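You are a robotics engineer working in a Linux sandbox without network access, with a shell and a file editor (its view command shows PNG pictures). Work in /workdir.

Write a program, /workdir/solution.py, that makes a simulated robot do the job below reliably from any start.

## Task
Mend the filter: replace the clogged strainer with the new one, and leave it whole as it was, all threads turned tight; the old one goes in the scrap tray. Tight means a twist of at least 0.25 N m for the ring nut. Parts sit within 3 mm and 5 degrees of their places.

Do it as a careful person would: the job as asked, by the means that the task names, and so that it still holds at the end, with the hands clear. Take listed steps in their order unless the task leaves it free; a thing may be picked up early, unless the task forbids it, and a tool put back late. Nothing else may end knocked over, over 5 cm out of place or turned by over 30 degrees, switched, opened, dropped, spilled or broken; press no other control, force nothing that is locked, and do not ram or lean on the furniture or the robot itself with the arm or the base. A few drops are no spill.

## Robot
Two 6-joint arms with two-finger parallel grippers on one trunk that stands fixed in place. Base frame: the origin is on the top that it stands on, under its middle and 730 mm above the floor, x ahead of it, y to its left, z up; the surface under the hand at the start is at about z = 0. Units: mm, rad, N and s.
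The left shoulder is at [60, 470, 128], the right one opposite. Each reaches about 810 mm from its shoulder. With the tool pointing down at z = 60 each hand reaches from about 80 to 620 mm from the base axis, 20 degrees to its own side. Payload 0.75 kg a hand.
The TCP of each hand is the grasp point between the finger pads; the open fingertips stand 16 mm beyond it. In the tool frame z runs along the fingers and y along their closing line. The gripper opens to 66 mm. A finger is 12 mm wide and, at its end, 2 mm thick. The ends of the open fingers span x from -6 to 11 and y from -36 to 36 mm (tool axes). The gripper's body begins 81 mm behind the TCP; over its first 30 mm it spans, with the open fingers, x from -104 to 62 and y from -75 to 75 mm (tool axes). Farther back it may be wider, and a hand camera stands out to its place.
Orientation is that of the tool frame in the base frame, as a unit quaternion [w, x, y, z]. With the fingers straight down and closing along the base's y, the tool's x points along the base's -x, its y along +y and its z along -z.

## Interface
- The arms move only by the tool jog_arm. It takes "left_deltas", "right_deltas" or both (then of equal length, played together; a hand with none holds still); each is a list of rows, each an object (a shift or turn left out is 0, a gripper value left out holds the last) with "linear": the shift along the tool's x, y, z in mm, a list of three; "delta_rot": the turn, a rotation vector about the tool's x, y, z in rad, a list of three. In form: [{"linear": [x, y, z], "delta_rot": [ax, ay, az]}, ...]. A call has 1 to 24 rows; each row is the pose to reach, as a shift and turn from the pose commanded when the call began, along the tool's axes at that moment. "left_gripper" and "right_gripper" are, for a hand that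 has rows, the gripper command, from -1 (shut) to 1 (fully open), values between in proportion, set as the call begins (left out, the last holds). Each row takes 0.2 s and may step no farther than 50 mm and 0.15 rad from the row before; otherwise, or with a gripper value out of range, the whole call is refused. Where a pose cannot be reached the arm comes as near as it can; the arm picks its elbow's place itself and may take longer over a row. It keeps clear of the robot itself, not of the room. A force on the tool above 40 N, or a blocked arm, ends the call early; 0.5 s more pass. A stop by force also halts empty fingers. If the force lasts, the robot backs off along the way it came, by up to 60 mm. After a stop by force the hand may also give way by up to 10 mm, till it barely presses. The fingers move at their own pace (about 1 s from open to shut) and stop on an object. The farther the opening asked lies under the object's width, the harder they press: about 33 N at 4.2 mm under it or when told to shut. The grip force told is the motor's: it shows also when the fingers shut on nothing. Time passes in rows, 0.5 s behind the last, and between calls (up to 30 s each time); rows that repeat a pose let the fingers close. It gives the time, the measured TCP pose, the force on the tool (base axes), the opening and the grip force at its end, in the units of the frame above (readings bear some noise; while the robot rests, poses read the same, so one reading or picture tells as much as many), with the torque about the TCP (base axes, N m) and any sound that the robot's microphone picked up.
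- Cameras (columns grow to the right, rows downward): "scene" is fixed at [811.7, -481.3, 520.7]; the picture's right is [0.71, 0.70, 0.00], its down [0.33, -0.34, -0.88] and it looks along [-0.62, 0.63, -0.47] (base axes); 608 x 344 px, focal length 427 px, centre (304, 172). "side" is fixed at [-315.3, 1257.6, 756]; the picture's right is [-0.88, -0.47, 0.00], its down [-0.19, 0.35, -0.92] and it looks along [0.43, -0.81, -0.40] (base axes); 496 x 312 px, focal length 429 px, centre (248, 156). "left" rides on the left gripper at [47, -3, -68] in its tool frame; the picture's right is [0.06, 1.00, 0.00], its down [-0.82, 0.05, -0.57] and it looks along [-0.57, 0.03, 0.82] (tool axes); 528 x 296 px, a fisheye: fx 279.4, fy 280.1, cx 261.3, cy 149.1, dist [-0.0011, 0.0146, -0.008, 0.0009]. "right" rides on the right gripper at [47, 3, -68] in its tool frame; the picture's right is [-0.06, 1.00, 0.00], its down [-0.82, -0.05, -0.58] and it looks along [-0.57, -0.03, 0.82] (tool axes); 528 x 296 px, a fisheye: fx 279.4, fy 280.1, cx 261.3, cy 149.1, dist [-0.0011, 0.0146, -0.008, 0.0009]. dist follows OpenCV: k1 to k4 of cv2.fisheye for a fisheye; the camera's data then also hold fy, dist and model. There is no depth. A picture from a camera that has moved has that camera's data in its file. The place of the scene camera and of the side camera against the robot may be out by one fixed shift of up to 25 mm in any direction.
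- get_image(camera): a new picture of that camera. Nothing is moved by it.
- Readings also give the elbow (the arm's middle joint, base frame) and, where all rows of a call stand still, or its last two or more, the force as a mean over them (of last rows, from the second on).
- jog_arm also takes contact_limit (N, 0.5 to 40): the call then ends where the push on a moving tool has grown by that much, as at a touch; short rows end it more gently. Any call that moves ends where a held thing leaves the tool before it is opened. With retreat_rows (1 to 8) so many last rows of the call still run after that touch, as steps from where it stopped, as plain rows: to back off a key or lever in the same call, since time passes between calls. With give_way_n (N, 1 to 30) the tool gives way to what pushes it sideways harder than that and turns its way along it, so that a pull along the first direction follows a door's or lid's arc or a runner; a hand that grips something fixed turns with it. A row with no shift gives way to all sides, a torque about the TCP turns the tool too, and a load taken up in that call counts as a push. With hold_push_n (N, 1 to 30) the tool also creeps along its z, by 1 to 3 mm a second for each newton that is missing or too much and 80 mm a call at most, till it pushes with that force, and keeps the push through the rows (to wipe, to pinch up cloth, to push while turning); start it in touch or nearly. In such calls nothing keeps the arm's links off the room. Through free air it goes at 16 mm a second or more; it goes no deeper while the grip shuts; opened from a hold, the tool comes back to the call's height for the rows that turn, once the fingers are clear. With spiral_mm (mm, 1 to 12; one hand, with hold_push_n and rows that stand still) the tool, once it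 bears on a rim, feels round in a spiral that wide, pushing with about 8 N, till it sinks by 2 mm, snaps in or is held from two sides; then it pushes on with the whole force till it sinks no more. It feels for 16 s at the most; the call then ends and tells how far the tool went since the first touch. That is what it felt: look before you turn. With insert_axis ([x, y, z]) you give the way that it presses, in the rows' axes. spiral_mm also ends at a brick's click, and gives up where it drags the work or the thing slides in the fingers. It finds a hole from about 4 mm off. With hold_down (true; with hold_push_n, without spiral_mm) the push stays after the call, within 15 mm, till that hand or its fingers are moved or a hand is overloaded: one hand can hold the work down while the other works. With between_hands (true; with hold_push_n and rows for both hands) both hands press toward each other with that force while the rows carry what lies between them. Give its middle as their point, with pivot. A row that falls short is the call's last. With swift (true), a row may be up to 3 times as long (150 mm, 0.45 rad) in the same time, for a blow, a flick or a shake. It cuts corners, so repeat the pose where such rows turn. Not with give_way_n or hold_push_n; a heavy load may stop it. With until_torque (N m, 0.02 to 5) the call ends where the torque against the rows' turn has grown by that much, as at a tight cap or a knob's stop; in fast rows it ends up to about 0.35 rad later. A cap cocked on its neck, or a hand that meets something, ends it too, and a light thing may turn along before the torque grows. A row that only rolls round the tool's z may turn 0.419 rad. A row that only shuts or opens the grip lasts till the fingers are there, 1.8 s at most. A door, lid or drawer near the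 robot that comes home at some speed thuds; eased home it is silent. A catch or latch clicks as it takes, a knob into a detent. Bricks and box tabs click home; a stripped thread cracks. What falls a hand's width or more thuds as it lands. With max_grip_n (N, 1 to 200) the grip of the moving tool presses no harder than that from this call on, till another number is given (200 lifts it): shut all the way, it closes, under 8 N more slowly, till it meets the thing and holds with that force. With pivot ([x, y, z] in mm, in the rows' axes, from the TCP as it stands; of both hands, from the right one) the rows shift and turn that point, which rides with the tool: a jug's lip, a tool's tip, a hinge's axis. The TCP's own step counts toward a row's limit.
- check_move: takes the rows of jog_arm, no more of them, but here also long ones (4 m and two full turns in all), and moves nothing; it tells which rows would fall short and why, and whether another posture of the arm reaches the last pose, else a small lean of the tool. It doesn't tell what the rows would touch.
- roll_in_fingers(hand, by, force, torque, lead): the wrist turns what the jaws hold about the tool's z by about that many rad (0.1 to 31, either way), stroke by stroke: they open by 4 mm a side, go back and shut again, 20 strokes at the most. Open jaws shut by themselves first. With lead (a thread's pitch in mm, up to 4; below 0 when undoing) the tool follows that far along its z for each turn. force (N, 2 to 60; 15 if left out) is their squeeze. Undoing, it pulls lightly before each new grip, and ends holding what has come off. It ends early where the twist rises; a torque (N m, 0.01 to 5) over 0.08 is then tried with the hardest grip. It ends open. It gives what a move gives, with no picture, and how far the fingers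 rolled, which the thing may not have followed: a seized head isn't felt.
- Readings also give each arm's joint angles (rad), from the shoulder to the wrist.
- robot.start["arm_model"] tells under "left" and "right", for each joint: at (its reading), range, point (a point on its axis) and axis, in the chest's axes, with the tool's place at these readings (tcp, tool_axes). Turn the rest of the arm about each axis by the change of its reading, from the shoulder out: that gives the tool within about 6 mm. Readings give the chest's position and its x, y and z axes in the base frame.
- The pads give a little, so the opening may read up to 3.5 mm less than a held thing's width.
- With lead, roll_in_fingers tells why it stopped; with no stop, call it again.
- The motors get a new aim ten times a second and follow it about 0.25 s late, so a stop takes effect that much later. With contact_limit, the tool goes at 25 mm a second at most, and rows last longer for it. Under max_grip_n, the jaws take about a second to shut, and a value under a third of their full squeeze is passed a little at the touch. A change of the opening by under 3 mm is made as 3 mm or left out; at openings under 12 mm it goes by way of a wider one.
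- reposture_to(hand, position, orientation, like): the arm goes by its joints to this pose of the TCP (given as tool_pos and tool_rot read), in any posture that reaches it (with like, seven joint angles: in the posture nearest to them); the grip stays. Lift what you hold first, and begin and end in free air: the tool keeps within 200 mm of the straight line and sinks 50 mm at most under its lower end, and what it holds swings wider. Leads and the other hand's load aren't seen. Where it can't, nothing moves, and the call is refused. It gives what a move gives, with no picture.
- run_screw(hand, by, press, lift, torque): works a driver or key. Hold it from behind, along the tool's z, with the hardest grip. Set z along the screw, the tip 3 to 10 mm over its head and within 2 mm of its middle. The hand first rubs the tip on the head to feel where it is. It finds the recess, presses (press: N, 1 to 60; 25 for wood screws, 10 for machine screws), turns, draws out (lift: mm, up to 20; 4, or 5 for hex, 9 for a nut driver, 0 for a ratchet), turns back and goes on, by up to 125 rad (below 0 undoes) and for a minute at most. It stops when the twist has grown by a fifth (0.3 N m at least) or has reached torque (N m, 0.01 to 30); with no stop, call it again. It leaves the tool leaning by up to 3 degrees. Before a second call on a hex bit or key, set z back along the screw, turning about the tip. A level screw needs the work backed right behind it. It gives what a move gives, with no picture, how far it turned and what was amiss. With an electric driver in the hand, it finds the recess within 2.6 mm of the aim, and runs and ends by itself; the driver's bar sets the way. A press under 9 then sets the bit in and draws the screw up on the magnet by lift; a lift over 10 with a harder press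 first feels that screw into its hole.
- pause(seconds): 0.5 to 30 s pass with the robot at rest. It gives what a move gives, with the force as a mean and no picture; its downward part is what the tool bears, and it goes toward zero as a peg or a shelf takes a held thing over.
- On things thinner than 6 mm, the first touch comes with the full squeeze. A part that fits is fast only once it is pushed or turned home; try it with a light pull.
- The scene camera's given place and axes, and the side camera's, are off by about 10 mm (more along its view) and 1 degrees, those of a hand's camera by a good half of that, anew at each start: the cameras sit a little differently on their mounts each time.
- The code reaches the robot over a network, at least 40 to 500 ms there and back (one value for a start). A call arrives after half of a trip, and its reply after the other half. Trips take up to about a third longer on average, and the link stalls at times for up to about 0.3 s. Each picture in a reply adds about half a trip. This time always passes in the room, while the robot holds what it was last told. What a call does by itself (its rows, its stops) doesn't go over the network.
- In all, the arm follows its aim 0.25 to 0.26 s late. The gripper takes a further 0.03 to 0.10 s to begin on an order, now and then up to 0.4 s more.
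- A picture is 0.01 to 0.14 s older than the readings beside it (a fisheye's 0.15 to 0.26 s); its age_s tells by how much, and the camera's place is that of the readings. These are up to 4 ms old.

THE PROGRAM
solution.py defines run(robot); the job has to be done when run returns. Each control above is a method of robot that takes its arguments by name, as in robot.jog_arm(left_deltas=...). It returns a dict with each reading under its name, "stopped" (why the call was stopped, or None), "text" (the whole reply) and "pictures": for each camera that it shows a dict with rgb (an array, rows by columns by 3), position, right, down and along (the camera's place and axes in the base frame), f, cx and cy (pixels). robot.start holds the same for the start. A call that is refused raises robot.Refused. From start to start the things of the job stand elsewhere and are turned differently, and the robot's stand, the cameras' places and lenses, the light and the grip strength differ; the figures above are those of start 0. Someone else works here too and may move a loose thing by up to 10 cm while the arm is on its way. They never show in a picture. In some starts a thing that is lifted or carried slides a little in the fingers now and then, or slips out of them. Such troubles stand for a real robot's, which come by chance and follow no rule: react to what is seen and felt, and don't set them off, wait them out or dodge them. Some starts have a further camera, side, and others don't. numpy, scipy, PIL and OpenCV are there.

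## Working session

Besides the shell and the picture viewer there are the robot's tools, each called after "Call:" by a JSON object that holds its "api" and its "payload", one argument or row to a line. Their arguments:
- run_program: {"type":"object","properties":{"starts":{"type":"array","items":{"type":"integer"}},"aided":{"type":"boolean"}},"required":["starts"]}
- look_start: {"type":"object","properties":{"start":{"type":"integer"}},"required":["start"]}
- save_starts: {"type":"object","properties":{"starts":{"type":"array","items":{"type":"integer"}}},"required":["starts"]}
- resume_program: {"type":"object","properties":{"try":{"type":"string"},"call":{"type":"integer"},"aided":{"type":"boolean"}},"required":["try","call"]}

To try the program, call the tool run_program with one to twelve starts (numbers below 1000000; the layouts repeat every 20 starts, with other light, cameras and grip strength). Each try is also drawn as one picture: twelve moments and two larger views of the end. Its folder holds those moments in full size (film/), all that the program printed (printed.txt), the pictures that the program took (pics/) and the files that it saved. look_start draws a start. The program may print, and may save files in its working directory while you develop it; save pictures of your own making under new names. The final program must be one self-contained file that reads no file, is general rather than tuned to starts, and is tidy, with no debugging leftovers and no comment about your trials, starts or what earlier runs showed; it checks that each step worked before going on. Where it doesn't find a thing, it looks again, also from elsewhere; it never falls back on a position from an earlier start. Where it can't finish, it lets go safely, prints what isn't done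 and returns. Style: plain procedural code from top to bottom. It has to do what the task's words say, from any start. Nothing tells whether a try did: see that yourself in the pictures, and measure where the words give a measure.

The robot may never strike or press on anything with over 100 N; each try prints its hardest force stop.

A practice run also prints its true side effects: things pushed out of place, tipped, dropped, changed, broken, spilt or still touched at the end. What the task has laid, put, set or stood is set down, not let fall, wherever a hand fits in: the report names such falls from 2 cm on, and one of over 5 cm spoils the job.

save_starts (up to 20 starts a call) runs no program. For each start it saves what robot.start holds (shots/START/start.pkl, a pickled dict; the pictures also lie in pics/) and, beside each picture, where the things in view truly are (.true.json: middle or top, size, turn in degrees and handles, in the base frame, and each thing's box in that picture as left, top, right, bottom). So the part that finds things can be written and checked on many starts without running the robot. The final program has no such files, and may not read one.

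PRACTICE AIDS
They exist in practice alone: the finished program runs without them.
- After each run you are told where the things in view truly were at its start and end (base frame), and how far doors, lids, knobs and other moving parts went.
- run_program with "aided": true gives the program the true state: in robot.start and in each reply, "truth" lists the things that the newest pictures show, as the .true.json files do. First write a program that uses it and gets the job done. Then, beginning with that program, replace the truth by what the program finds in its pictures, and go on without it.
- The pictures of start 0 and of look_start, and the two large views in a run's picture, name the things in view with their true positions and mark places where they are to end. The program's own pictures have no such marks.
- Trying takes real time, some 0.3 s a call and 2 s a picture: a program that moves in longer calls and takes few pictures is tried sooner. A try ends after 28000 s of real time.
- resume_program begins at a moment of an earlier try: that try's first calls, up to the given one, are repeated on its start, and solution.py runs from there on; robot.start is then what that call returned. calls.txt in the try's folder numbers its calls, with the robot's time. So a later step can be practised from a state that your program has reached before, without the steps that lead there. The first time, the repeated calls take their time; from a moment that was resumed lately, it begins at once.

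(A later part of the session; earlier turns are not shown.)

```bash
cd /workdir && cat src/a_geom.py src/b_model.py
```

```text
"""Replace the clogged strainer of the water filter.

All work is planned in the job frame: its origin is on the table under the filter's axis, x points to the
leaflet, y along the pipe.  The arms' readings are off by millimetres and degrees, so each arm is calibrated
on the way by matching a model of the job to the pictures of its hand camera.  Units: mm, rad, N, s.
"""
import cv2
import numpy as np
from scipy.ndimage import map_coordinates
from scipy.spatial import ConvexHull
from scipy.spatial.transform import Rotation


class Trouble(Exception):
    """A step did not work."""


# ---------------------------------------------------------------- poses: pairs of position and rotation

UP = np.array([0., 0., 1.])
LEVEL = np.eye(3)


def turn(vector):
    return Rotation.from_rotvec(vector).as_matrix()


def turn_y(a):
    return np.array([[np.cos(a), 0, np.sin(a)], [0, 1, 0], [-np.sin(a), 0, np.cos(a)]])


def turn_z(a):
    return np.array([[np.cos(a), -np.sin(a), 0], [np.sin(a), np.cos(a), 0], [0, 0, 1]])


def rotvec(rot):
    return Rotation.from_matrix(rot).as_rotvec()


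def norm(v):
    return np.linalg.norm(v, axis=-1)


def unit(v):
    return v / (norm(v)[..., None] + 1e-12)


def chain(a, b):
    return a[0] + a[1] @ b[0], a[1] @ b[1]


def inverse(a):
    return -a[1].T @ a[0], a[1].T


def nudged(pose, twist):
    return pose[0] + twist[:3], turn(twist[3:]) @ pose[1]


def difference(a, b):
    """The twist that nudges pose b to pose a."""
    return np.r_[a[0] - b[0], rotvec(a[1] @ b[1].T)]


def upright(x, y, z):
    return np.array([x, y, z], float), LEVEL


def raised(pose, dz):
    return pose[0] + dz * UP, pose[1]


def hand_rot(heading, lean=0.):
    """Fingers down and leaning towards the heading, closing level; the camera is on the side behind."""
    return turn_z(heading) @ turn_y(np.pi - lean)


# ---------------------------------------------------------------- convex solids

def solid(corners, stuff):
    corners = np.asarray(corners, float)
    hull = ConvexHull(corners)
    faces = hull.equations
    edges = [(tri[k - 1], tri[k - 2], i, j)
             for i, (tri, near) in enumerate(zip(hull.simplices, hull.neighbors))
             for k, j in enumerate(near) if j > i and faces[i, :3] @ faces[j, :3] < .99999]
    return dict(corners=corners, faces=faces, edges=np.array(edges), stuff=stuff,
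                planes=np.unique(faces.round(5), axis=0))


def box(xs, ys, zs):
    return np.array([(x, y, z) for x in xs for y in ys for z in zs], float)


def drum(*profile, sides=40):
    """Corners of a body of revolution about z, from its (radius, height) pairs."""
    a = np.arange(sides) * 2 * np.pi / sides
    return np.concatenate([np.c_[r * np.cos(a), r * np.sin(a), np.full(sides, z)] for r, z in profile])


def placed(solids, pose, body):
    def moved(planes):
        normals = planes[:, :3] @ pose[1].T
        return np.c_[normals, planes[:, 3] - normals @ pose[0]]
    return [dict(s, corners=s['corners'] @ pose[1].T + pose[0], faces=moved(s['faces']),
                 planes=moved(s['planes']), body=body) for s in solids]


def first_hit(origin, directions, solids):
    """For each ray, the index of the nearest solid that it meets (-1 for none) and the distance."""
    depth, index = np.full(len(directions), np.inf), np.full(len(directions), -1)
    for i, s in enumerate(solids):
        slope = directions @ s['planes'][:, :3].T
        t = -(s['planes'][:, :3] @ origin + s['planes'][:, 3]) / np.where(abs(slope) < 1e-12, 1e-12, slope)
        near = np.where(slope < 0, t, -np.inf).max(1)
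        hit = (near < np.where(slope >= 0, t, np.inf).min(1)) & (near > 0) & (near < depth)
        depth[hit], index[hit] = near[hit], i
    return index, depth


# ---------------------------------------------------------------- the things of the job

BOARD_Z = 12.
SIDES = (-1, 1)
SHAPES = {
    'board': [solid(box((-1500, 1500), (-1500, 1500), (-20, 0)), 'table'),
              solid(box((-200, 160), (-310, 310), (0, BOARD_Z)), 'board')]
    + [solid(box((x * 45.9, x * 57.4), (y * 46.2, y * 75.4), (BOARD_Z, 19)), 'chock') for x in SIDES for y in SIDES]
    + [solid(box((-14.7, 14.7), (y * 81.25, y * 92.45), (BOARD_Z, 19)), 'chock') for y in SIDES],
    'leaflet': [solid([(x, y, z) for y in (-230, 230) for x, z in ((155, 0), (365, 0), (365, 270), (290, 270))], 'paper')],
    'head': [solid(box((-45.1, 45.1), (-80.1, 80.1), (BOARD_Z, 19.2)), 'plate'),
             solid(drum((11.9, -52), (11.9, 52), sides=24)[:, [0, 2, 1]] + 35.9 * UP, 'brass'),
             solid(drum((22, 19.2), (22, 52)), 'brass'), solid(drum((24.5, 52), (24.5, 66), (23.5, 67)), 'brass'),
             solid(drum((17, 67), (17, 71), (15, 73)), 'seal'), solid(drum((11, 73), (11, 82), (8, 85)), 'brass')]
    + [solid(drum((17.06, y * 50.9), (17.06, y * 65.9), sides=6)[:, [0, 2, 1]] + 35.9 * UP, 'brass') for y in SIDES]
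    + [solid(box((-16.4, 16.4), (y * 32.6, y * 43.7), (19.2, 49.9)), 'steel') for y in SIDES],
    'tray': [solid(box((-60, 60), (-50, 50), (0, 28)), 'tray')],
    'bowl': [solid(drum((28.8, 0), (28.8, 21)), 'nut'), solid(drum((21.5, 21), (21.5, 90), (18, 94)), 'glass')],
    'cap': [solid(drum((8, 0), (11, 3), (11, 8)), 'cap'), solid(drum((16, 8), (16, 11)), 'cap'),
            solid(drum((8, 11), (8, 24)), 'cap')],
    'old': [solid(drum((14.8, 0), (14.8, 55)), 'dirt')],
    'new': [solid(drum((14.6, .2), (14.6, 54.8)), 'mesh')]
    + [solid(drum((r, z), (r, z + .2)), stuff) for r, z, stuff in
       ((15, 0, 'rim'), (15, 54.8, 'rim'), (11.5, -.1, 'bore'), (11.5, 54.9, 'bore'))],
}
# The bowl is handled together with its ring nut and has the nut's pose.
NAMES = dict(bowl='bowl', cap='swirl cap', old='clogged strainer', new='new strainer', tray='scrap tray')
SEATS = dict(bowl=63.7, cap=120., old=73., new=73.)
NUT_TIGHT_Z, TRAY_FLOOR_Z, PITCH = 57., 16., 2.

# Brightness, redness and yellowness of each stuff in a picture scaled to the board's colour, and their spread.
COLOURS = dict(table=(1.3, .26, .22), board=(1, 0, 0), plate=(.53, .04, -.03), chock=(.78, .31, .18),
               brass=(.66, .27, .37), steel=(.75, .05, -.03), nut=(.3, .04, 0), tray=(.55, .78, .04),
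               seal=(.35, .03, -.02), cap=(.7, -.2, -.4), dirt=(.5, .3, .2), mesh=(1.05, .1, .02),
               rim=(1.65, .1, 0), bore=(.3, .04, .02))
COLOUR_SPREAD = np.array([.22, .05, .09])

# Points of each loose thing that show one stuff from anywhere above.
MARKS = dict(bowl=dict(nut=drum((25.5, 19), (25, 8), sides=8)), cap=dict(cap=drum((13, 10), (5, 20), sides=8)),
             old=dict(dirt=drum((11, 6), (11, 20), (11, 35), (11, 49), sides=4)),
             new=dict(rim=drum((13.2, 55), sides=12), bore=drum((5, 55), sides=6), mesh=drum((9, 8), (9, 20), sides=3)),
             tray=dict(tray=box((-55, -20, 20, 55), (-45, 0, 45), (4, 24))))

# One finger in the tool frame, from its pad outwards: the edges that its camera sees, and what it hides.
FINGER_EDGES = np.array([[(9.07, -.05, 16), (-.86, -.05, 16)], [(15.69, 16.71, -18), (9.07, 1.53, 16)],
                         [(-.86, -.05, 16), (-23.39, 6.25, -45)]])
FINGER = [[(10, -.6, 16.6), (-1.5, -.6, 16.6), (10, 2.5, 16.6), (20, 1, -27), (20, 24, -27), (-32, 7, -65),
           (-32, 30, -65), (18, 7, -65), (18, 30, -65)], box((9, 30), (3, 27), (-56, -31))]
FINGERS = {side: [solid(np.array(part) * (1, side, 1), 'finger') for part in FINGER] for side in SIDES}
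MOUNTS = {'left': (np.array([46.96, -2.81, -68.14]), turn([-.4898, -.4611, 1.4592])),
          'right': (np.array([46.81, 2.87, -69.12]), turn([-.4683, -.4981, 1.5749]))}

# The whole filter's colours at some points; strainer and cap are seen through the bowl.
LANDMARKS = ([((0, 0, z), (.6, -.08, -.22)) for z in (131, 136, 141)] + [((0, 0, z), (.42, .14, .11)) for z in (98, 108)]
             + [((x * 16, y * 16, 70), COLOURS['nut']) for x in SIDES for y in SIDES]
             + [((x * 6, y * 58, 38), COLOURS['brass']) for x in SIDES for y in SIDES]
             + [((x * 36, y * d, 19), COLOURS['plate']) for x in SIDES for y in SIDES for d in (25, 70)]
             + [((x * a, y * b, BOARD_Z), COLOURS['board']) for x in SIDES for y in SIDES
                for a, b in ((65, 20), (70, 70), (35, 100))])


def finger_solids(tool, width):
    return [s for side in SIDES
            for s in placed(FINGERS[side], chain(tool, upright(0, side * width / 2, 0)), 'fingers')]


def scene_solids(poses):
    return [s for body, pose in poses.items() for s in placed(SHAPES[body], pose, body)]




def hand_points(width):
    """Points all over the fingers, the camera and the underside of the gripper's body, in the tool frame."""
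    finger = np.concatenate([np.linspace(a, b, 8) for a, b in (
        ((10, 0, 16), (20, 2, -40)), ((10, 3, 16), (24, 30, -40)), ((-2, 0, 16), (-32, 7, -65)),
        ((-2, 3, 16), (-32, 34, -65)))]) + (0, width / 2, 0)
    return np.r_[finger, finger * (1, -1, 1), box((35, 55, 75), (-25, -8, 8, 25), (-55,)),
                 box(np.linspace(-104, 62, 12), np.linspace(-75, 75, 11), (-81,)),
                 box((-104, 62), np.linspace(-75, 75, 11), (-115,))]


def gap(points, solids):
    """About the least distance from the points to the solids."""
    return min((points @ s['planes'][:, :3].T + s['planes'][:, 3]).max(1).min() for s in solids)
```

```bash
cd /workdir && cat src/c_vision.py
```

```text
# ---------------------------------------------------------------- matching outlines to a hand camera's picture

def project(view, points, camera=None):
    position, axes = camera or view['camera']
    c = (points - position) @ axes
    radius = np.hypot(c[..., 0], c[..., 1]) + 1e-9
    angle = np.arctan2(radius, c[..., 2])
    scale = angle * np.polyval([*view['dist'][::-1], 1], angle ** 2) / radius
    return c[..., :2] * scale[..., None] * (view['f'], view['fy']) + (view['cx'], view['cy'])


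def rays(view, pixels):
    xy = (np.asarray(pixels, float) - (view['cx'], view['cy'])) / (view['f'], view['fy'])
    angle = norm(xy)
    for _ in range(5):
        angle = norm(xy) / np.polyval([*view['dist'][::-1], 1], angle ** 2)
    return np.concatenate([unit(xy) * np.sin(angle)[..., None], np.cos(angle)[..., None]], -1) @ view['camera'][1].T


def in_picture(view, pixels, margin=4):
    return ((pixels > margin) & (pixels < np.array(view['rgb'].shape[1::-1]) - 1 - margin)).all(-1)


def sample(image, pixels):
    return map_coordinates(image, [pixels[..., 1], pixels[..., 0]], order=1, mode='nearest')


def colour_planes(rgb, white):
    scaled = rgb.astype(np.float32) / np.float32(white)
    return np.stack([scaled.mean(2), scaled[..., 0] - scaled[..., 1], scaled[..., 1] - scaled[..., 2]], -1)


def board_colour(view, solids):
    """The median colour where the board should show, or None if too little of it does."""
    rows, columns = view['rgb'].shape[:2]
    grid = np.stack(np.meshgrid(np.arange(4, columns, 8), np.arange(4, rows, 8)), -1).reshape(-1, 2)
    index, _ = first_hit(view['camera'][0], rays(view, grid), solids)
    grid = grid[np.isin(index, [i for i, s in enumerate(solids) if s['stuff'] == 'board'])]
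    return np.median(view['rgb'][grid[:, 1], grid[:, 0]], 0) if len(grid) > 60 else None


def outline(view, solids, bodies, spacing=3.):
    """Points on the visible outlines of these bodies: place, pixel, outward normal, and colour weights that
    turn the step expected there into 1."""
    eye, found = view['camera'][0], []
    for i, s in enumerate(solids):
        if s['body'] not in bodies or s['stuff'] not in COLOURS or s['stuff'] == 'table':
            continue
        front = s['faces'][:, :3] @ eye + s['faces'][:, 3] > 0
        edges = s['edges'][front[s['edges'][:, 2]] != front[s['edges'][:, 3]]]
        a, b = s['corners'][edges[:, 0]], s['corners'][edges[:, 1]]
        ends = np.r_[0, np.cumsum(norm(unit(a - eye) - unit(b - eye)) * view['f'])]
        at = np.arange(spacing / 2, ends[-1], spacing)
        k = np.searchsorted(ends, at) - 1
        points = a[k] + (b - a)[k] * ((at - ends[k]) / np.diff(ends)[k])[:, None]
        pixels = project(view, points)
        normals = unit(project(view, points + .05 * unit(b - a)[k]) - pixels)[:, ::-1] * (1, -1)
        inward = project(view, points + .002 * (s['corners'].mean(0) - points)) - pixels
        normals *= -np.sign((normals * inward).sum(1))[:, None]
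        found.append(np.c_[points, pixels, normals, np.full(len(k), i)][in_picture(view, pixels)])
    points, pixels, normals, own = np.split(np.concatenate(found), [3, 5, 7], axis=1)
    own = own[:, 0].astype(int)
    (deep, _), (inside, _), (outside, depth), (beyond, _) = (
        first_hit(eye, rays(view, pixels + normals * d), solids) for d in (-2.5, -1, .7, 2.5))
    colours = np.array([COLOURS.get(s['stuff'], (np.nan,) * 3) for s in solids] + [(np.nan,) * 3])
    step = (colours[own] - colours[outside]) / COLOUR_SPREAD
    keep = (deep == own) & (inside == own) & (outside == beyond) & (depth > norm(points - eye) - 2) & (norm(step) > 1.8)
    step = step[keep]
    return points[keep], pixels[keep], normals[keep], step / COLOUR_SPREAD / norm(step)[:, None] ** 2


def contrast(planes, weights, pixels, normals, reach):
    """The weighted colour step across each outline point, for several candidate pixels a point."""
    across = normals[:, None] * reach
    return sum(weights[:, c, None] * (sample(planes[..., c], pixels - across) - sample(planes[..., c], pixels + across))
               for c in range(planes.shape[2]))


def find_edges(planes, weights, pixels, normals, reach):
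    """The pixel of the best step along each normal, and its weight (0 where there is none)."""
    offsets = np.arange(-reach, reach + .01, .5)
    along = normals[:, ::-1] * (1, -1)
    steps = sum(contrast(planes, weights, (pixels + along * d)[:, None] + normals[:, None] * offsets[:, None], normals, 1.)
                for d in (-1, 0, 1)) / 3
    k = np.clip((steps * (1 - .3 * (offsets / reach) ** 2)).argmax(1), 1, len(offsets) - 2)
    before, peak, after = (steps[np.arange(len(k)), k + d] for d in (-1, 0, 1))
    shift = offsets[k] + np.clip(.25 * (before - after) / np.minimum(before - 2 * peak + after, -1e-6), -.5, .5)
    clear = (peak > .12) & (peak > np.maximum(before, after) - .01)
    return pixels + normals * shift[:, None], clear * np.minimum(2 * peak, 1)


def align(view, planes, outline_at, pose, prior, covariance, reaches):
    """Nudge a pose until its outline lies on the picture's edges.  outline_at(pose) gives the outline and a
    function from poses to its pixels.  Returns the pose, the information that the picture holds on it, and
    the number and share of the outline points that agree."""
    stiffness = np.linalg.inv(covariance)
    for reach in reaches:
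        pixels_at, normals, weights = outline_at(pose)
        if len(normals) < 8:
            return pose, np.zeros((6, 6)), 0, 0.
        edges, strength = find_edges(planes, weights, pixels_at(pose), normals, reach)
        for _ in range(4):
            miss = ((pixels_at(pose) - edges) * normals).sum(1)
            slope = np.stack([((pixels_at(nudged(pose, d)) - edges) * normals).sum(1) - miss
                              for d in np.eye(6) * 1e-4], 1) / 1e-4
            weighted = slope.T * strength / (1 + (5 * miss / reach) ** 2)
            information = weighted @ slope
            pose = nudged(pose, -np.linalg.solve(information + stiffness,
                                                 weighted @ miss + stiffness @ difference(pose, prior)))
    agree = (abs(miss) < 1.2) & (strength > 0)
    return pose, information, int(agree.sum()), float(agree.mean())


def best_of(planes, pixels, normals, weights, blur):
    """Score candidate placements of an outline (pixels: point, candidate, 2) against the blurred picture."""
    steps = contrast(cv2.GaussianBlur(planes, (0, 0), blur).reshape(planes.shape), weights, pixels, normals, 1.5 * blur)
    return np.clip(steps, -.3, .5).mean(0)


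def grid_of(*axes):
    return np.stack(np.meshgrid(*axes), -1).reshape(-1, len(axes))


def guess_job(view):
    """The job frame, roughly, in the frame of the view's camera pose, and the board's colour."""
    pixels = project(view, box(np.arange(220, 440, 10), np.arange(-200, 200, 10), (BOARD_Z,)))
    pixels = pixels[in_picture(view, pixels)].astype(int)
    colours = view['rgb'][pixels[:, 1], pixels[:, 0]]
    white = np.median(colours[colours.mean(1) > np.percentile(colours.mean(1), 30)], 0)
    planes = cv2.GaussianBlur(colour_planes(view['rgb'], white), (0, 0), 1.5)
    points, colours = (np.array(column, float) for column in zip(*LANDMARKS))
    places, trials = grid_of(np.arange(100, 560, 4.), np.arange(-300, 300, 4.), [0]), []
    for yaw in np.arange(-.6, .61, .1):
        pixels = project(view, places[:, None] + points @ turn_z(yaw).T)
        seen = np.stack([sample(planes[..., c], pixels) for c in range(3)], -1)
        scores = (likeness(seen, colours) * in_picture(view, pixels)).mean(1)
        trials.append((scores.max(), (places[scores.argmax()], turn_z(yaw))))
    return max(trials, key=lambda t: t[0])[1], white


def match_fingers(view, width, mount, covariance):
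    """The camera's pose in the tool frame, from the outline of the empty fingers."""
    spans = np.r_[np.linspace(.2, .8, 6), np.linspace(0, .92, 24), np.linspace(.05, 1, 24)][:, None]
    edges = FINGER_EDGES[np.repeat([0, 1, 2], [6, 24, 24])] + (0, width / 2, 0)
    points, along = edges[:, 0] + (edges[:, 1] - edges[:, 0]) * spans, unit(edges[:, 1] - edges[:, 0])
    points, along = np.r_[points, points * (1, -1, 1)], np.r_[along, along * (1, -1, 1)]
    grey = cv2.GaussianBlur(view['rgb'].astype(np.float32).mean(2), (0, 0), .7)[..., None] / -80

    def outline_at(pose):
        pixels = project(view, points, pose)
        normals = unit(project(view, points + .05 * along, pose) - pixels)[:, ::-1] * (-1, 1)
        normals *= np.repeat(SIDES[::-1], len(spans))[:, None]
        seen = in_picture(view, pixels)
        return lambda other: project(view, points[seen], other), normals[seen], np.ones((seen.sum(), 1))

    start = mount
    if np.trace(covariance[:3, :3]) > 4:
        pixels_at, normals, weights = outline_at(mount)
        shifts = grid_of(np.arange(-12, 12.1), np.arange(-12, 12.1), np.arange(-20, 20.1, 2)) @ mount[1].T
        pixels = np.stack([pixels_at((mount[0] + shift, mount[1])) for shift in shifts], 1)
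        start = mount[0] + shifts[best_of(grey, pixels, normals, weights, 2.).argmax()], mount[1]
    return align(view, grey, outline_at, start, mount, covariance, (8, 5, 3, 2.5))


def match_camera(view, world, carried, covariance):
    """The camera's pose in the job frame, from the board and the filter head.  carried(camera) gives the
    solids that move with the camera."""
    prior = start = view['camera']

    def outline_at(camera, spacing=3.):
        points, _, normals, weights = outline(dict(view, camera=camera), world + carried(camera), ('board', 'head'), spacing)
        return lambda other: project(view, points, other), normals, weights

    reaches = (5, 3, 2.5)
    if np.sqrt(np.trace(covariance[3:, 3:]) + np.trace(covariance[:3, :3]) / 200 ** 2) > .012:
        pixels_at, normals, weights = outline_at(prior, 5.)
        if len(normals) < 20:
            return prior, np.zeros((6, 6)), 0, 0.
        shifts, trials = grid_of(np.arange(-45, 46, 3.), np.arange(-45, 46, 3.)), []
        for roll in np.arange(-.15, .16, .05):
            rolled = nudged(prior, np.r_[0, 0, 0, prior[1][:, 2] * roll])
            scores = best_of(view['planes'], pixels_at(rolled)[:, None] + shifts, normals, weights, 2.)
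            du, dv = shifts[scores.argmax()] / view['f']
            trials.append((scores.max(), nudged(rolled, np.r_[0, 0, 0, prior[1] @ (dv, -du, 0)])))
        start, reaches = max(trials, key=lambda t: t[0])[1], (12, 9, 6, 4, 3, 2.5)
    return align(view, view['planes'], outline_at, start, prior, covariance, reaches)


def likeness(planes, colour):
    return np.exp(-norm((planes - colour) / (COLOUR_SPREAD + np.abs(colour) * (0, .2, .2))) ** 2 / 4)


def search_body(view, body, places, rots, others):
    """The few poses at which a body best explains the colours that the other solids do not, best first."""
    pixels = grid_of(np.arange(0, view['rgb'].shape[1], 4), np.arange(0, view['rgb'].shape[0], 4))
    index, _ = first_hit(view['camera'][0], rays(view, pixels), others)
    colours = np.array([COLOURS.get(s['stuff'], (np.nan,) * 3) for s in others] + [(np.nan,) * 3], np.float32)
    expected = colours[index].reshape(-1, len(np.unique(pixels[:, 0])), 3).repeat(4, 0).repeat(4, 1)
    explained = likeness(view['planes'], expected[:view['rgb'].shape[0], :view['rgb'].shape[1]])
    gains = {stuff: np.nan_to_num(likeness(view['planes'], COLOURS[stuff]) - explained).clip(-.3) for stuff in MARKS[body]}

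    def score(rot):
        seen = {stuff: project(view, places[:, None] + points @ rot.T) for stuff, points in MARKS[body].items()}
        return np.hstack([sample(gains[stuff], pixels) * in_picture(view, pixels, 0) for stuff, pixels in seen.items()]).mean(1)

    scores, poses = np.array([score(rot) for rot in rots]), []
    while scores.max() > .1 and len(poses) < 3:
        rot, place = np.unravel_index(scores.argmax(), scores.shape)
        poses.append((places[place], rots[rot]))
        scores[:, norm(places - places[place]) < 20] = 0
    return poses


def match_body(view, body, prior, covariance, others, reaches=(6, 4, 3, 2.5)):
    """The pose of one body in a picture whose camera pose is known, or None if its outline is not there."""
    def outline_at(pose):
        points, _, normals, weights = outline(view, others + placed(SHAPES[body], pose, body), (body,), 2.)
        local = (points - pose[0]) @ pose[1]
        return lambda other: project(view, local @ other[1].T + other[0]), normals, weights
    pose, _, count, share = align(view, view['planes'], outline_at, prior, prior, covariance, reaches)
    return pose if count >= 16 and share > .55 else None


def spread(shifts, turns, pivot=(0, 0, 0)):
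    """The covariance of a pose that shifts and turns by about so much, round a point at this offset."""
    lever = np.eye(6)
    lever[:3, 3:] = np.cross(np.eye(3), pivot)
    return lever @ np.diag(np.maximum(np.r_[shifts, turns], [1e-2] * 3 + [1e-4] * 3) ** 2) @ lever.T
```

```bash
cd /workdir && cat src/d_arm.py
```

```text
# ---------------------------------------------------------------- the arms

SHOULDERS = {'left': np.array([60., 470., 128.]), 'right': np.array([60., -470., 128.])}
UPPER_ARM, FOREARM, HAND = 305.94, 300., 199.7
OPEN = 66.
STIFFNESS = np.array([43., 265., 227., 10.5, 37., 10.4])    # of the joints, N m / rad
FRICTION = np.array([.002, .007, .0045, .002, .002, .002])  # the least that a joint trails its command by

# The calibration of an arm: its joints' offsets, a nudge of its camera's mount, a nudge of its base.
JOINTS, MOUNT, BASE = slice(0, 6), slice(6, 12), slice(12, 18)
CALIBRATION_SPREAD = np.r_[.025, .015, .015, .06, .04, .06, [6.] * 3, [.009] * 3, 15, 15, 3, .007, .007, .03]
CALIBRATION_DRIFT = np.r_[[0.] * 12, [.2] * 3, [.0005] * 3]


def forward(name, q):
    waist = turn_z(q[0])
    fore = waist @ turn_y(q[1] + q[2])
    rot = fore @ turn_z(q[3]) @ turn_y(q[4]) @ turn_z(q[5])
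    return SHOULDERS[name] + (waist @ turn_y(q[1]))[:, 2] * UPPER_ARM + fore[:, 2] * FOREARM + rot[:, 2] * HAND, rot


def backward(name, pose):
    """The joint angles for a tool pose; the elbow's is 0 where the arm is straight."""
    wrist = pose[0] - HAND * pose[1][:, 2] - SHOULDERS[name]
    span = min(norm(wrist), UPPER_ARM + FOREARM - 1e-3)
    waist, slope = np.arctan2(wrist[1], wrist[0]), np.arctan2(norm(wrist[:2]), wrist[2])
    upper = np.arccos((UPPER_ARM ** 2 + span ** 2 - FOREARM ** 2) / (2 * UPPER_ARM * span))
    fore = np.arccos((FOREARM ** 2 + span ** 2 - UPPER_ARM ** 2) / (2 * FOREARM * span))
    hand = (turn_z(waist) @ turn_y(slope + fore)).T @ pose[1]
    return np.r_[waist, slope - upper, upper + fore, Rotation.from_matrix(hand).as_euler('ZYZ')]


def new_arm(robot, name):
    """The state of an arm.  sag is the part of a joint's lag behind its command that is not due to friction."""
    arm = dict(robot=robot, name=name, base=upright(0, 0, 0), calibration=np.zeros(18),
               covariance=np.diag(CALIBRATION_SPREAD ** 2), white=None, held={}, sag=np.zeros(6))
    read(arm, robot.start)
    arm['command'] = arm['q']
    return arm


def read(arm, reply):
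    name = arm['name']
    rot = Rotation.from_quat(np.roll(reply[name + '_tool_rot'], -1)).as_matrix()
    arm.update(q=backward(name, (np.array(reply[name + '_tool_pos']), rot)), width=reply[name + '_width'],
               moment=np.array(reply[name + '_moment']))


def base_pose(arm, calibration):
    """The robot's base frame in the job frame."""
    return chain(nudged(upright(0, 0, 0), calibration[BASE]), arm['base'])


def tool_pose(arm, q=None, calibration=None):
    """Where the tool truly is, in the job frame."""
    calibration = arm['calibration'] if calibration is None else calibration
    return chain(base_pose(arm, calibration), forward(arm['name'], (arm['q'] if q is None else q) + calibration[JOINTS]))


def mount_pose(arm, calibration):
    return nudged(MOUNTS[arm['name']], calibration[MOUNT])


def camera_pose(arm, calibration):
    return chain(tool_pose(arm, calibration=calibration), mount_pose(arm, calibration))


def joints_for(arm, pose):
    calibration = arm['calibration']
    return backward(arm['name'], chain(inverse(base_pose(arm, calibration)), pose)) - calibration[JOINTS]


def shoulder_of(arm):
    return chain(base_pose(arm, arm['calibration']), (SHOULDERS[arm['name']], LEVEL))[0]


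def heading_to(arm, point):
    return np.arctan2(*(point - shoulder_of(arm))[1::-1])


def within_limits(q, bend):
    return bend < q[2] < 2.6 and abs(q[3]) < 1.2 and .3 < q[4] < 2.12 and abs(q[5]) < 2.98


def reachable(arm, pose, bend=.3):
    return within_limits(joints_for(arm, pose), bend)


def jacobian(arm):
    here = tool_pose(arm)
    return np.stack([difference(tool_pose(arm, arm['q'] + d), here) for d in np.eye(6) * 1e-6], 1) / 1e-6


def pin_command(arm):
    """Rows are relative to the last command, which is not told; this gives the arm one that is known."""
    position, rot = forward(arm['name'], arm['command'])
    read(arm, arm['robot'].reposture_to(hand=arm['name'], position=position.tolist(),
                                        orientation=np.roll(Rotation.from_matrix(rot).as_quat(), 1).tolist()))


def send(arm, commands, opening=None, **options):
    """Run rows that are given as joint commands.  Returns why they were stopped, if they were."""
    name = arm['name']
    if opening is not None:
        options[name + '_gripper'] = float(np.clip(2 * opening / OPEN - 1, -1, 1))
    for first in range(0, len(commands), 24):
        origin, rows = inverse(forward(name, arm['command'])), commands[first:first + 24]
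        steps = [chain(origin, forward(name, command)) for command in rows]
        options[name + '_deltas'] = [dict(linear=shift.tolist(), delta_rot=rotvec(rot).tolist()) for shift, rot in steps]
        reply = arm['robot'].jog_arm(**options)
        read(arm, reply)
        if reply['stopped']:
            arm['command'] = arm['q'] + arm['sag']
            pin_command(arm)
            return reply['stopped']
        arm['command'] = rows[-1]
    return None


def follow(arm, path, free=True, still=1, **options):
    """Take the joints along a path.  A joint that turns round gets its command moved across its friction."""
    start, lag, ways = arm['q'], arm['command'] - arm['q'], np.zeros(6)
    anchor, commands = start.copy(), []
    for q in path:
        going = abs(q - anchor) > .0006
        ways[going], anchor[going] = np.sign(q - anchor)[going], q[going]
        least = arm['sag'] + ways * FRICTION
        lag = np.where(going & ((least - lag) * ways > 0), least, lag)
        commands.append(q + lag)
    stopped = send(arm, commands + commands[-1:] * still, **options)
    if stopped:
        raise Trouble(f"the {arm['name']} hand was stopped: {stopped}")
    if free:
        gain = np.where((arm['q'] - start) * ways > .003, [1, 1, 1, .4, .4, .4], 0)
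        arm['sag'] = arm['sag'] + gain * (arm['command'] - arm['q'] - ways * FRICTION - arm['sag'])


def straight_path(arm, start, goal, pace=25.):
    """Joint angles from the given ones on the straight line to a pose, a row each, slow at both ends."""
    here, end = tool_pose(arm, start), joints_for(arm, goal)
    turning = max(norm(rotvec(goal[1] @ here[1].T)), abs(end[5] - start[5]))
    rows = int(np.ceil(1.6 * max(norm(goal[0] - here[0]) / pace, turning / .12, .1)))
    shares = (1 - np.cos(np.pi * np.arange(1, rows + 1) / rows)) / 2
    return [joints_for(arm, (here[0] + s * (goal[0] - here[0]), tool_pose(arm, start + s * (end - start))[1]))
            for s in shares]


def move(arm, goal, **options):
    if not reachable(arm, goal, .2):
        raise Trouble(f"the {arm['name']} hand cannot reach {goal[0].round()}")
    follow(arm, straight_path(arm, arm['q'], goal), still=2, **options)


def clearance(arm, poses, solids, width=OPEN):
    """The least gap between the solids and the hand, with what it holds, at these poses."""
    points = np.concatenate([hand_points(width)] + [s['corners'][::3] for s in scene_solids(arm['held'])])
    return gap(np.concatenate([points @ rot.T + position for position, rot in poses]), solids)


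def travel(arm, job, goal, **options):
    """Go to a pose, straight or over whatever is in the way."""
    here, solids = tool_pose(arm), scene_solids(job)
    width = max(arm['width'], options.get('opening', 0))
    least = min(18., clearance(arm, [here, goal], solids, width) - 1)
    for height in range(0, 320, 20):
        stops = [raised(pose, height - pose[0][2]) for pose in (here, goal) if height > pose[0][2] + 5] + [goal]
        path = [arm['q']]
        for stop in stops:
            path += straight_path(arm, path[-1], stop)
            path.append(path[-1])
        if (all(within_limits(q, .15) for q in path[3:])
                and clearance(arm, [tool_pose(arm, q) for q in path], solids, width) > least):
            return follow(arm, path[1:], **options)
    raise Trouble(f"the {arm['name']} hand has no clear way to {goal[0].round()}")


def trim(arm, shift):
    """The joint changes for a small shift by waist, shoulder and elbow; the wrist's joints move in jumps."""
    return np.r_[np.linalg.solve(jacobian(arm)[:3, :3], shift), 0, 0, 0]


def settle(arm, position, within=.6, height_within=1.5):
    """Correct the last millimetres in free air."""
    stuck = np.zeros(6)
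    for _ in range(10):
        miss = position - tool_pose(arm)[0]
        if norm(miss[:2]) < within and abs(miss[2]) < height_within:
            return
        change, before = trim(arm, miss), arm['q']
        change *= abs(change) > np.array([within / 1200, height_within / 900, within / 600, 1, 1, 1])
        follow(arm, [before + change + .3 * FRICTION * (stuck * change > 0) * stuck], still=0)
        stuck = np.sign(change) * ((arm['q'] - before) * change < .3 * change ** 2)


def set_fingers(arm, opening, **options):
    send(arm, [arm['q'] + arm['sag']] * 5, opening, **options)
    return arm['width']


# ---------------------------------------------------------------- looking and calibrating

def update_calibration(arm, pose_of, match):
    """One step of a Kalman filter.  pose_of(calibration) predicts a pose; match(pose, covariance) finds it in
    a picture.  Returns the number and share of agreeing outline points."""
    calibration, covariance = arm['calibration'], arm['covariance']
    predicted = pose_of(calibration)
    slope = np.stack([difference(pose_of(calibration + d), predicted) for d in np.eye(18) * 1e-5], 1) / 1e-5
    doubt = slope @ covariance @ slope.T + spread([.1] * 3, [.001] * 3)
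    pose, information, count, share = match(predicted, doubt)
    if count >= 40 and share > .55:
        gain = covariance @ slope.T @ np.linalg.inv(doubt)
        left = np.linalg.inv(np.linalg.inv(doubt) + information)
        arm['calibration'] = calibration + gain @ difference(pose, predicted)
        arm['covariance'] = covariance - gain @ (doubt - left) @ gain.T
        return True
    return False


def snap(arm):
    picture = arm['robot'].get_image(camera=arm['name'])['pictures'][arm['name']]
    return dict(picture, camera=camera_pose(arm, arm['calibration']))


def calibrate_mount(arm, view):
    found = update_calibration(arm, lambda calibration: mount_pose(arm, calibration),
                               lambda pose, doubt: match_fingers(view, arm['width'], pose, doubt))
    view['camera'] = camera_pose(arm, arm['calibration'])
    return found


def hand_solids(arm, camera):
    """The fingers and what they hold, for a pose of the camera."""
    tool = chain(camera, inverse(mount_pose(arm, arm['calibration'])))
    held = {body: chain(tool, pose) for body, pose in arm['held'].items()}
    return finger_solids(tool, arm['width']) + scene_solids(held)


def look(arm, job, view=None):
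    """Take a picture and correct the arm's calibration by it.  view['placed'] tells whether that worked."""
    view = view or snap(arm)
    world = scene_solids(job)
    white = board_colour(view, world + hand_solids(arm, view['camera']))
    arm['white'] = arm['white'] if white is None else white
    view['planes'] = cv2.GaussianBlur(colour_planes(view['rgb'], arm['white']), (0, 0), .7)
    arm['covariance'] = arm['covariance'] + np.diag(CALIBRATION_DRIFT ** 2)
    view['placed'] = update_calibration(
        arm, lambda calibration: camera_pose(arm, calibration),
        lambda pose, doubt: match_camera(view, world, lambda camera: hand_solids(arm, camera), doubt))
    view['camera'] = camera_pose(arm, arm['calibration'])
    return view
```

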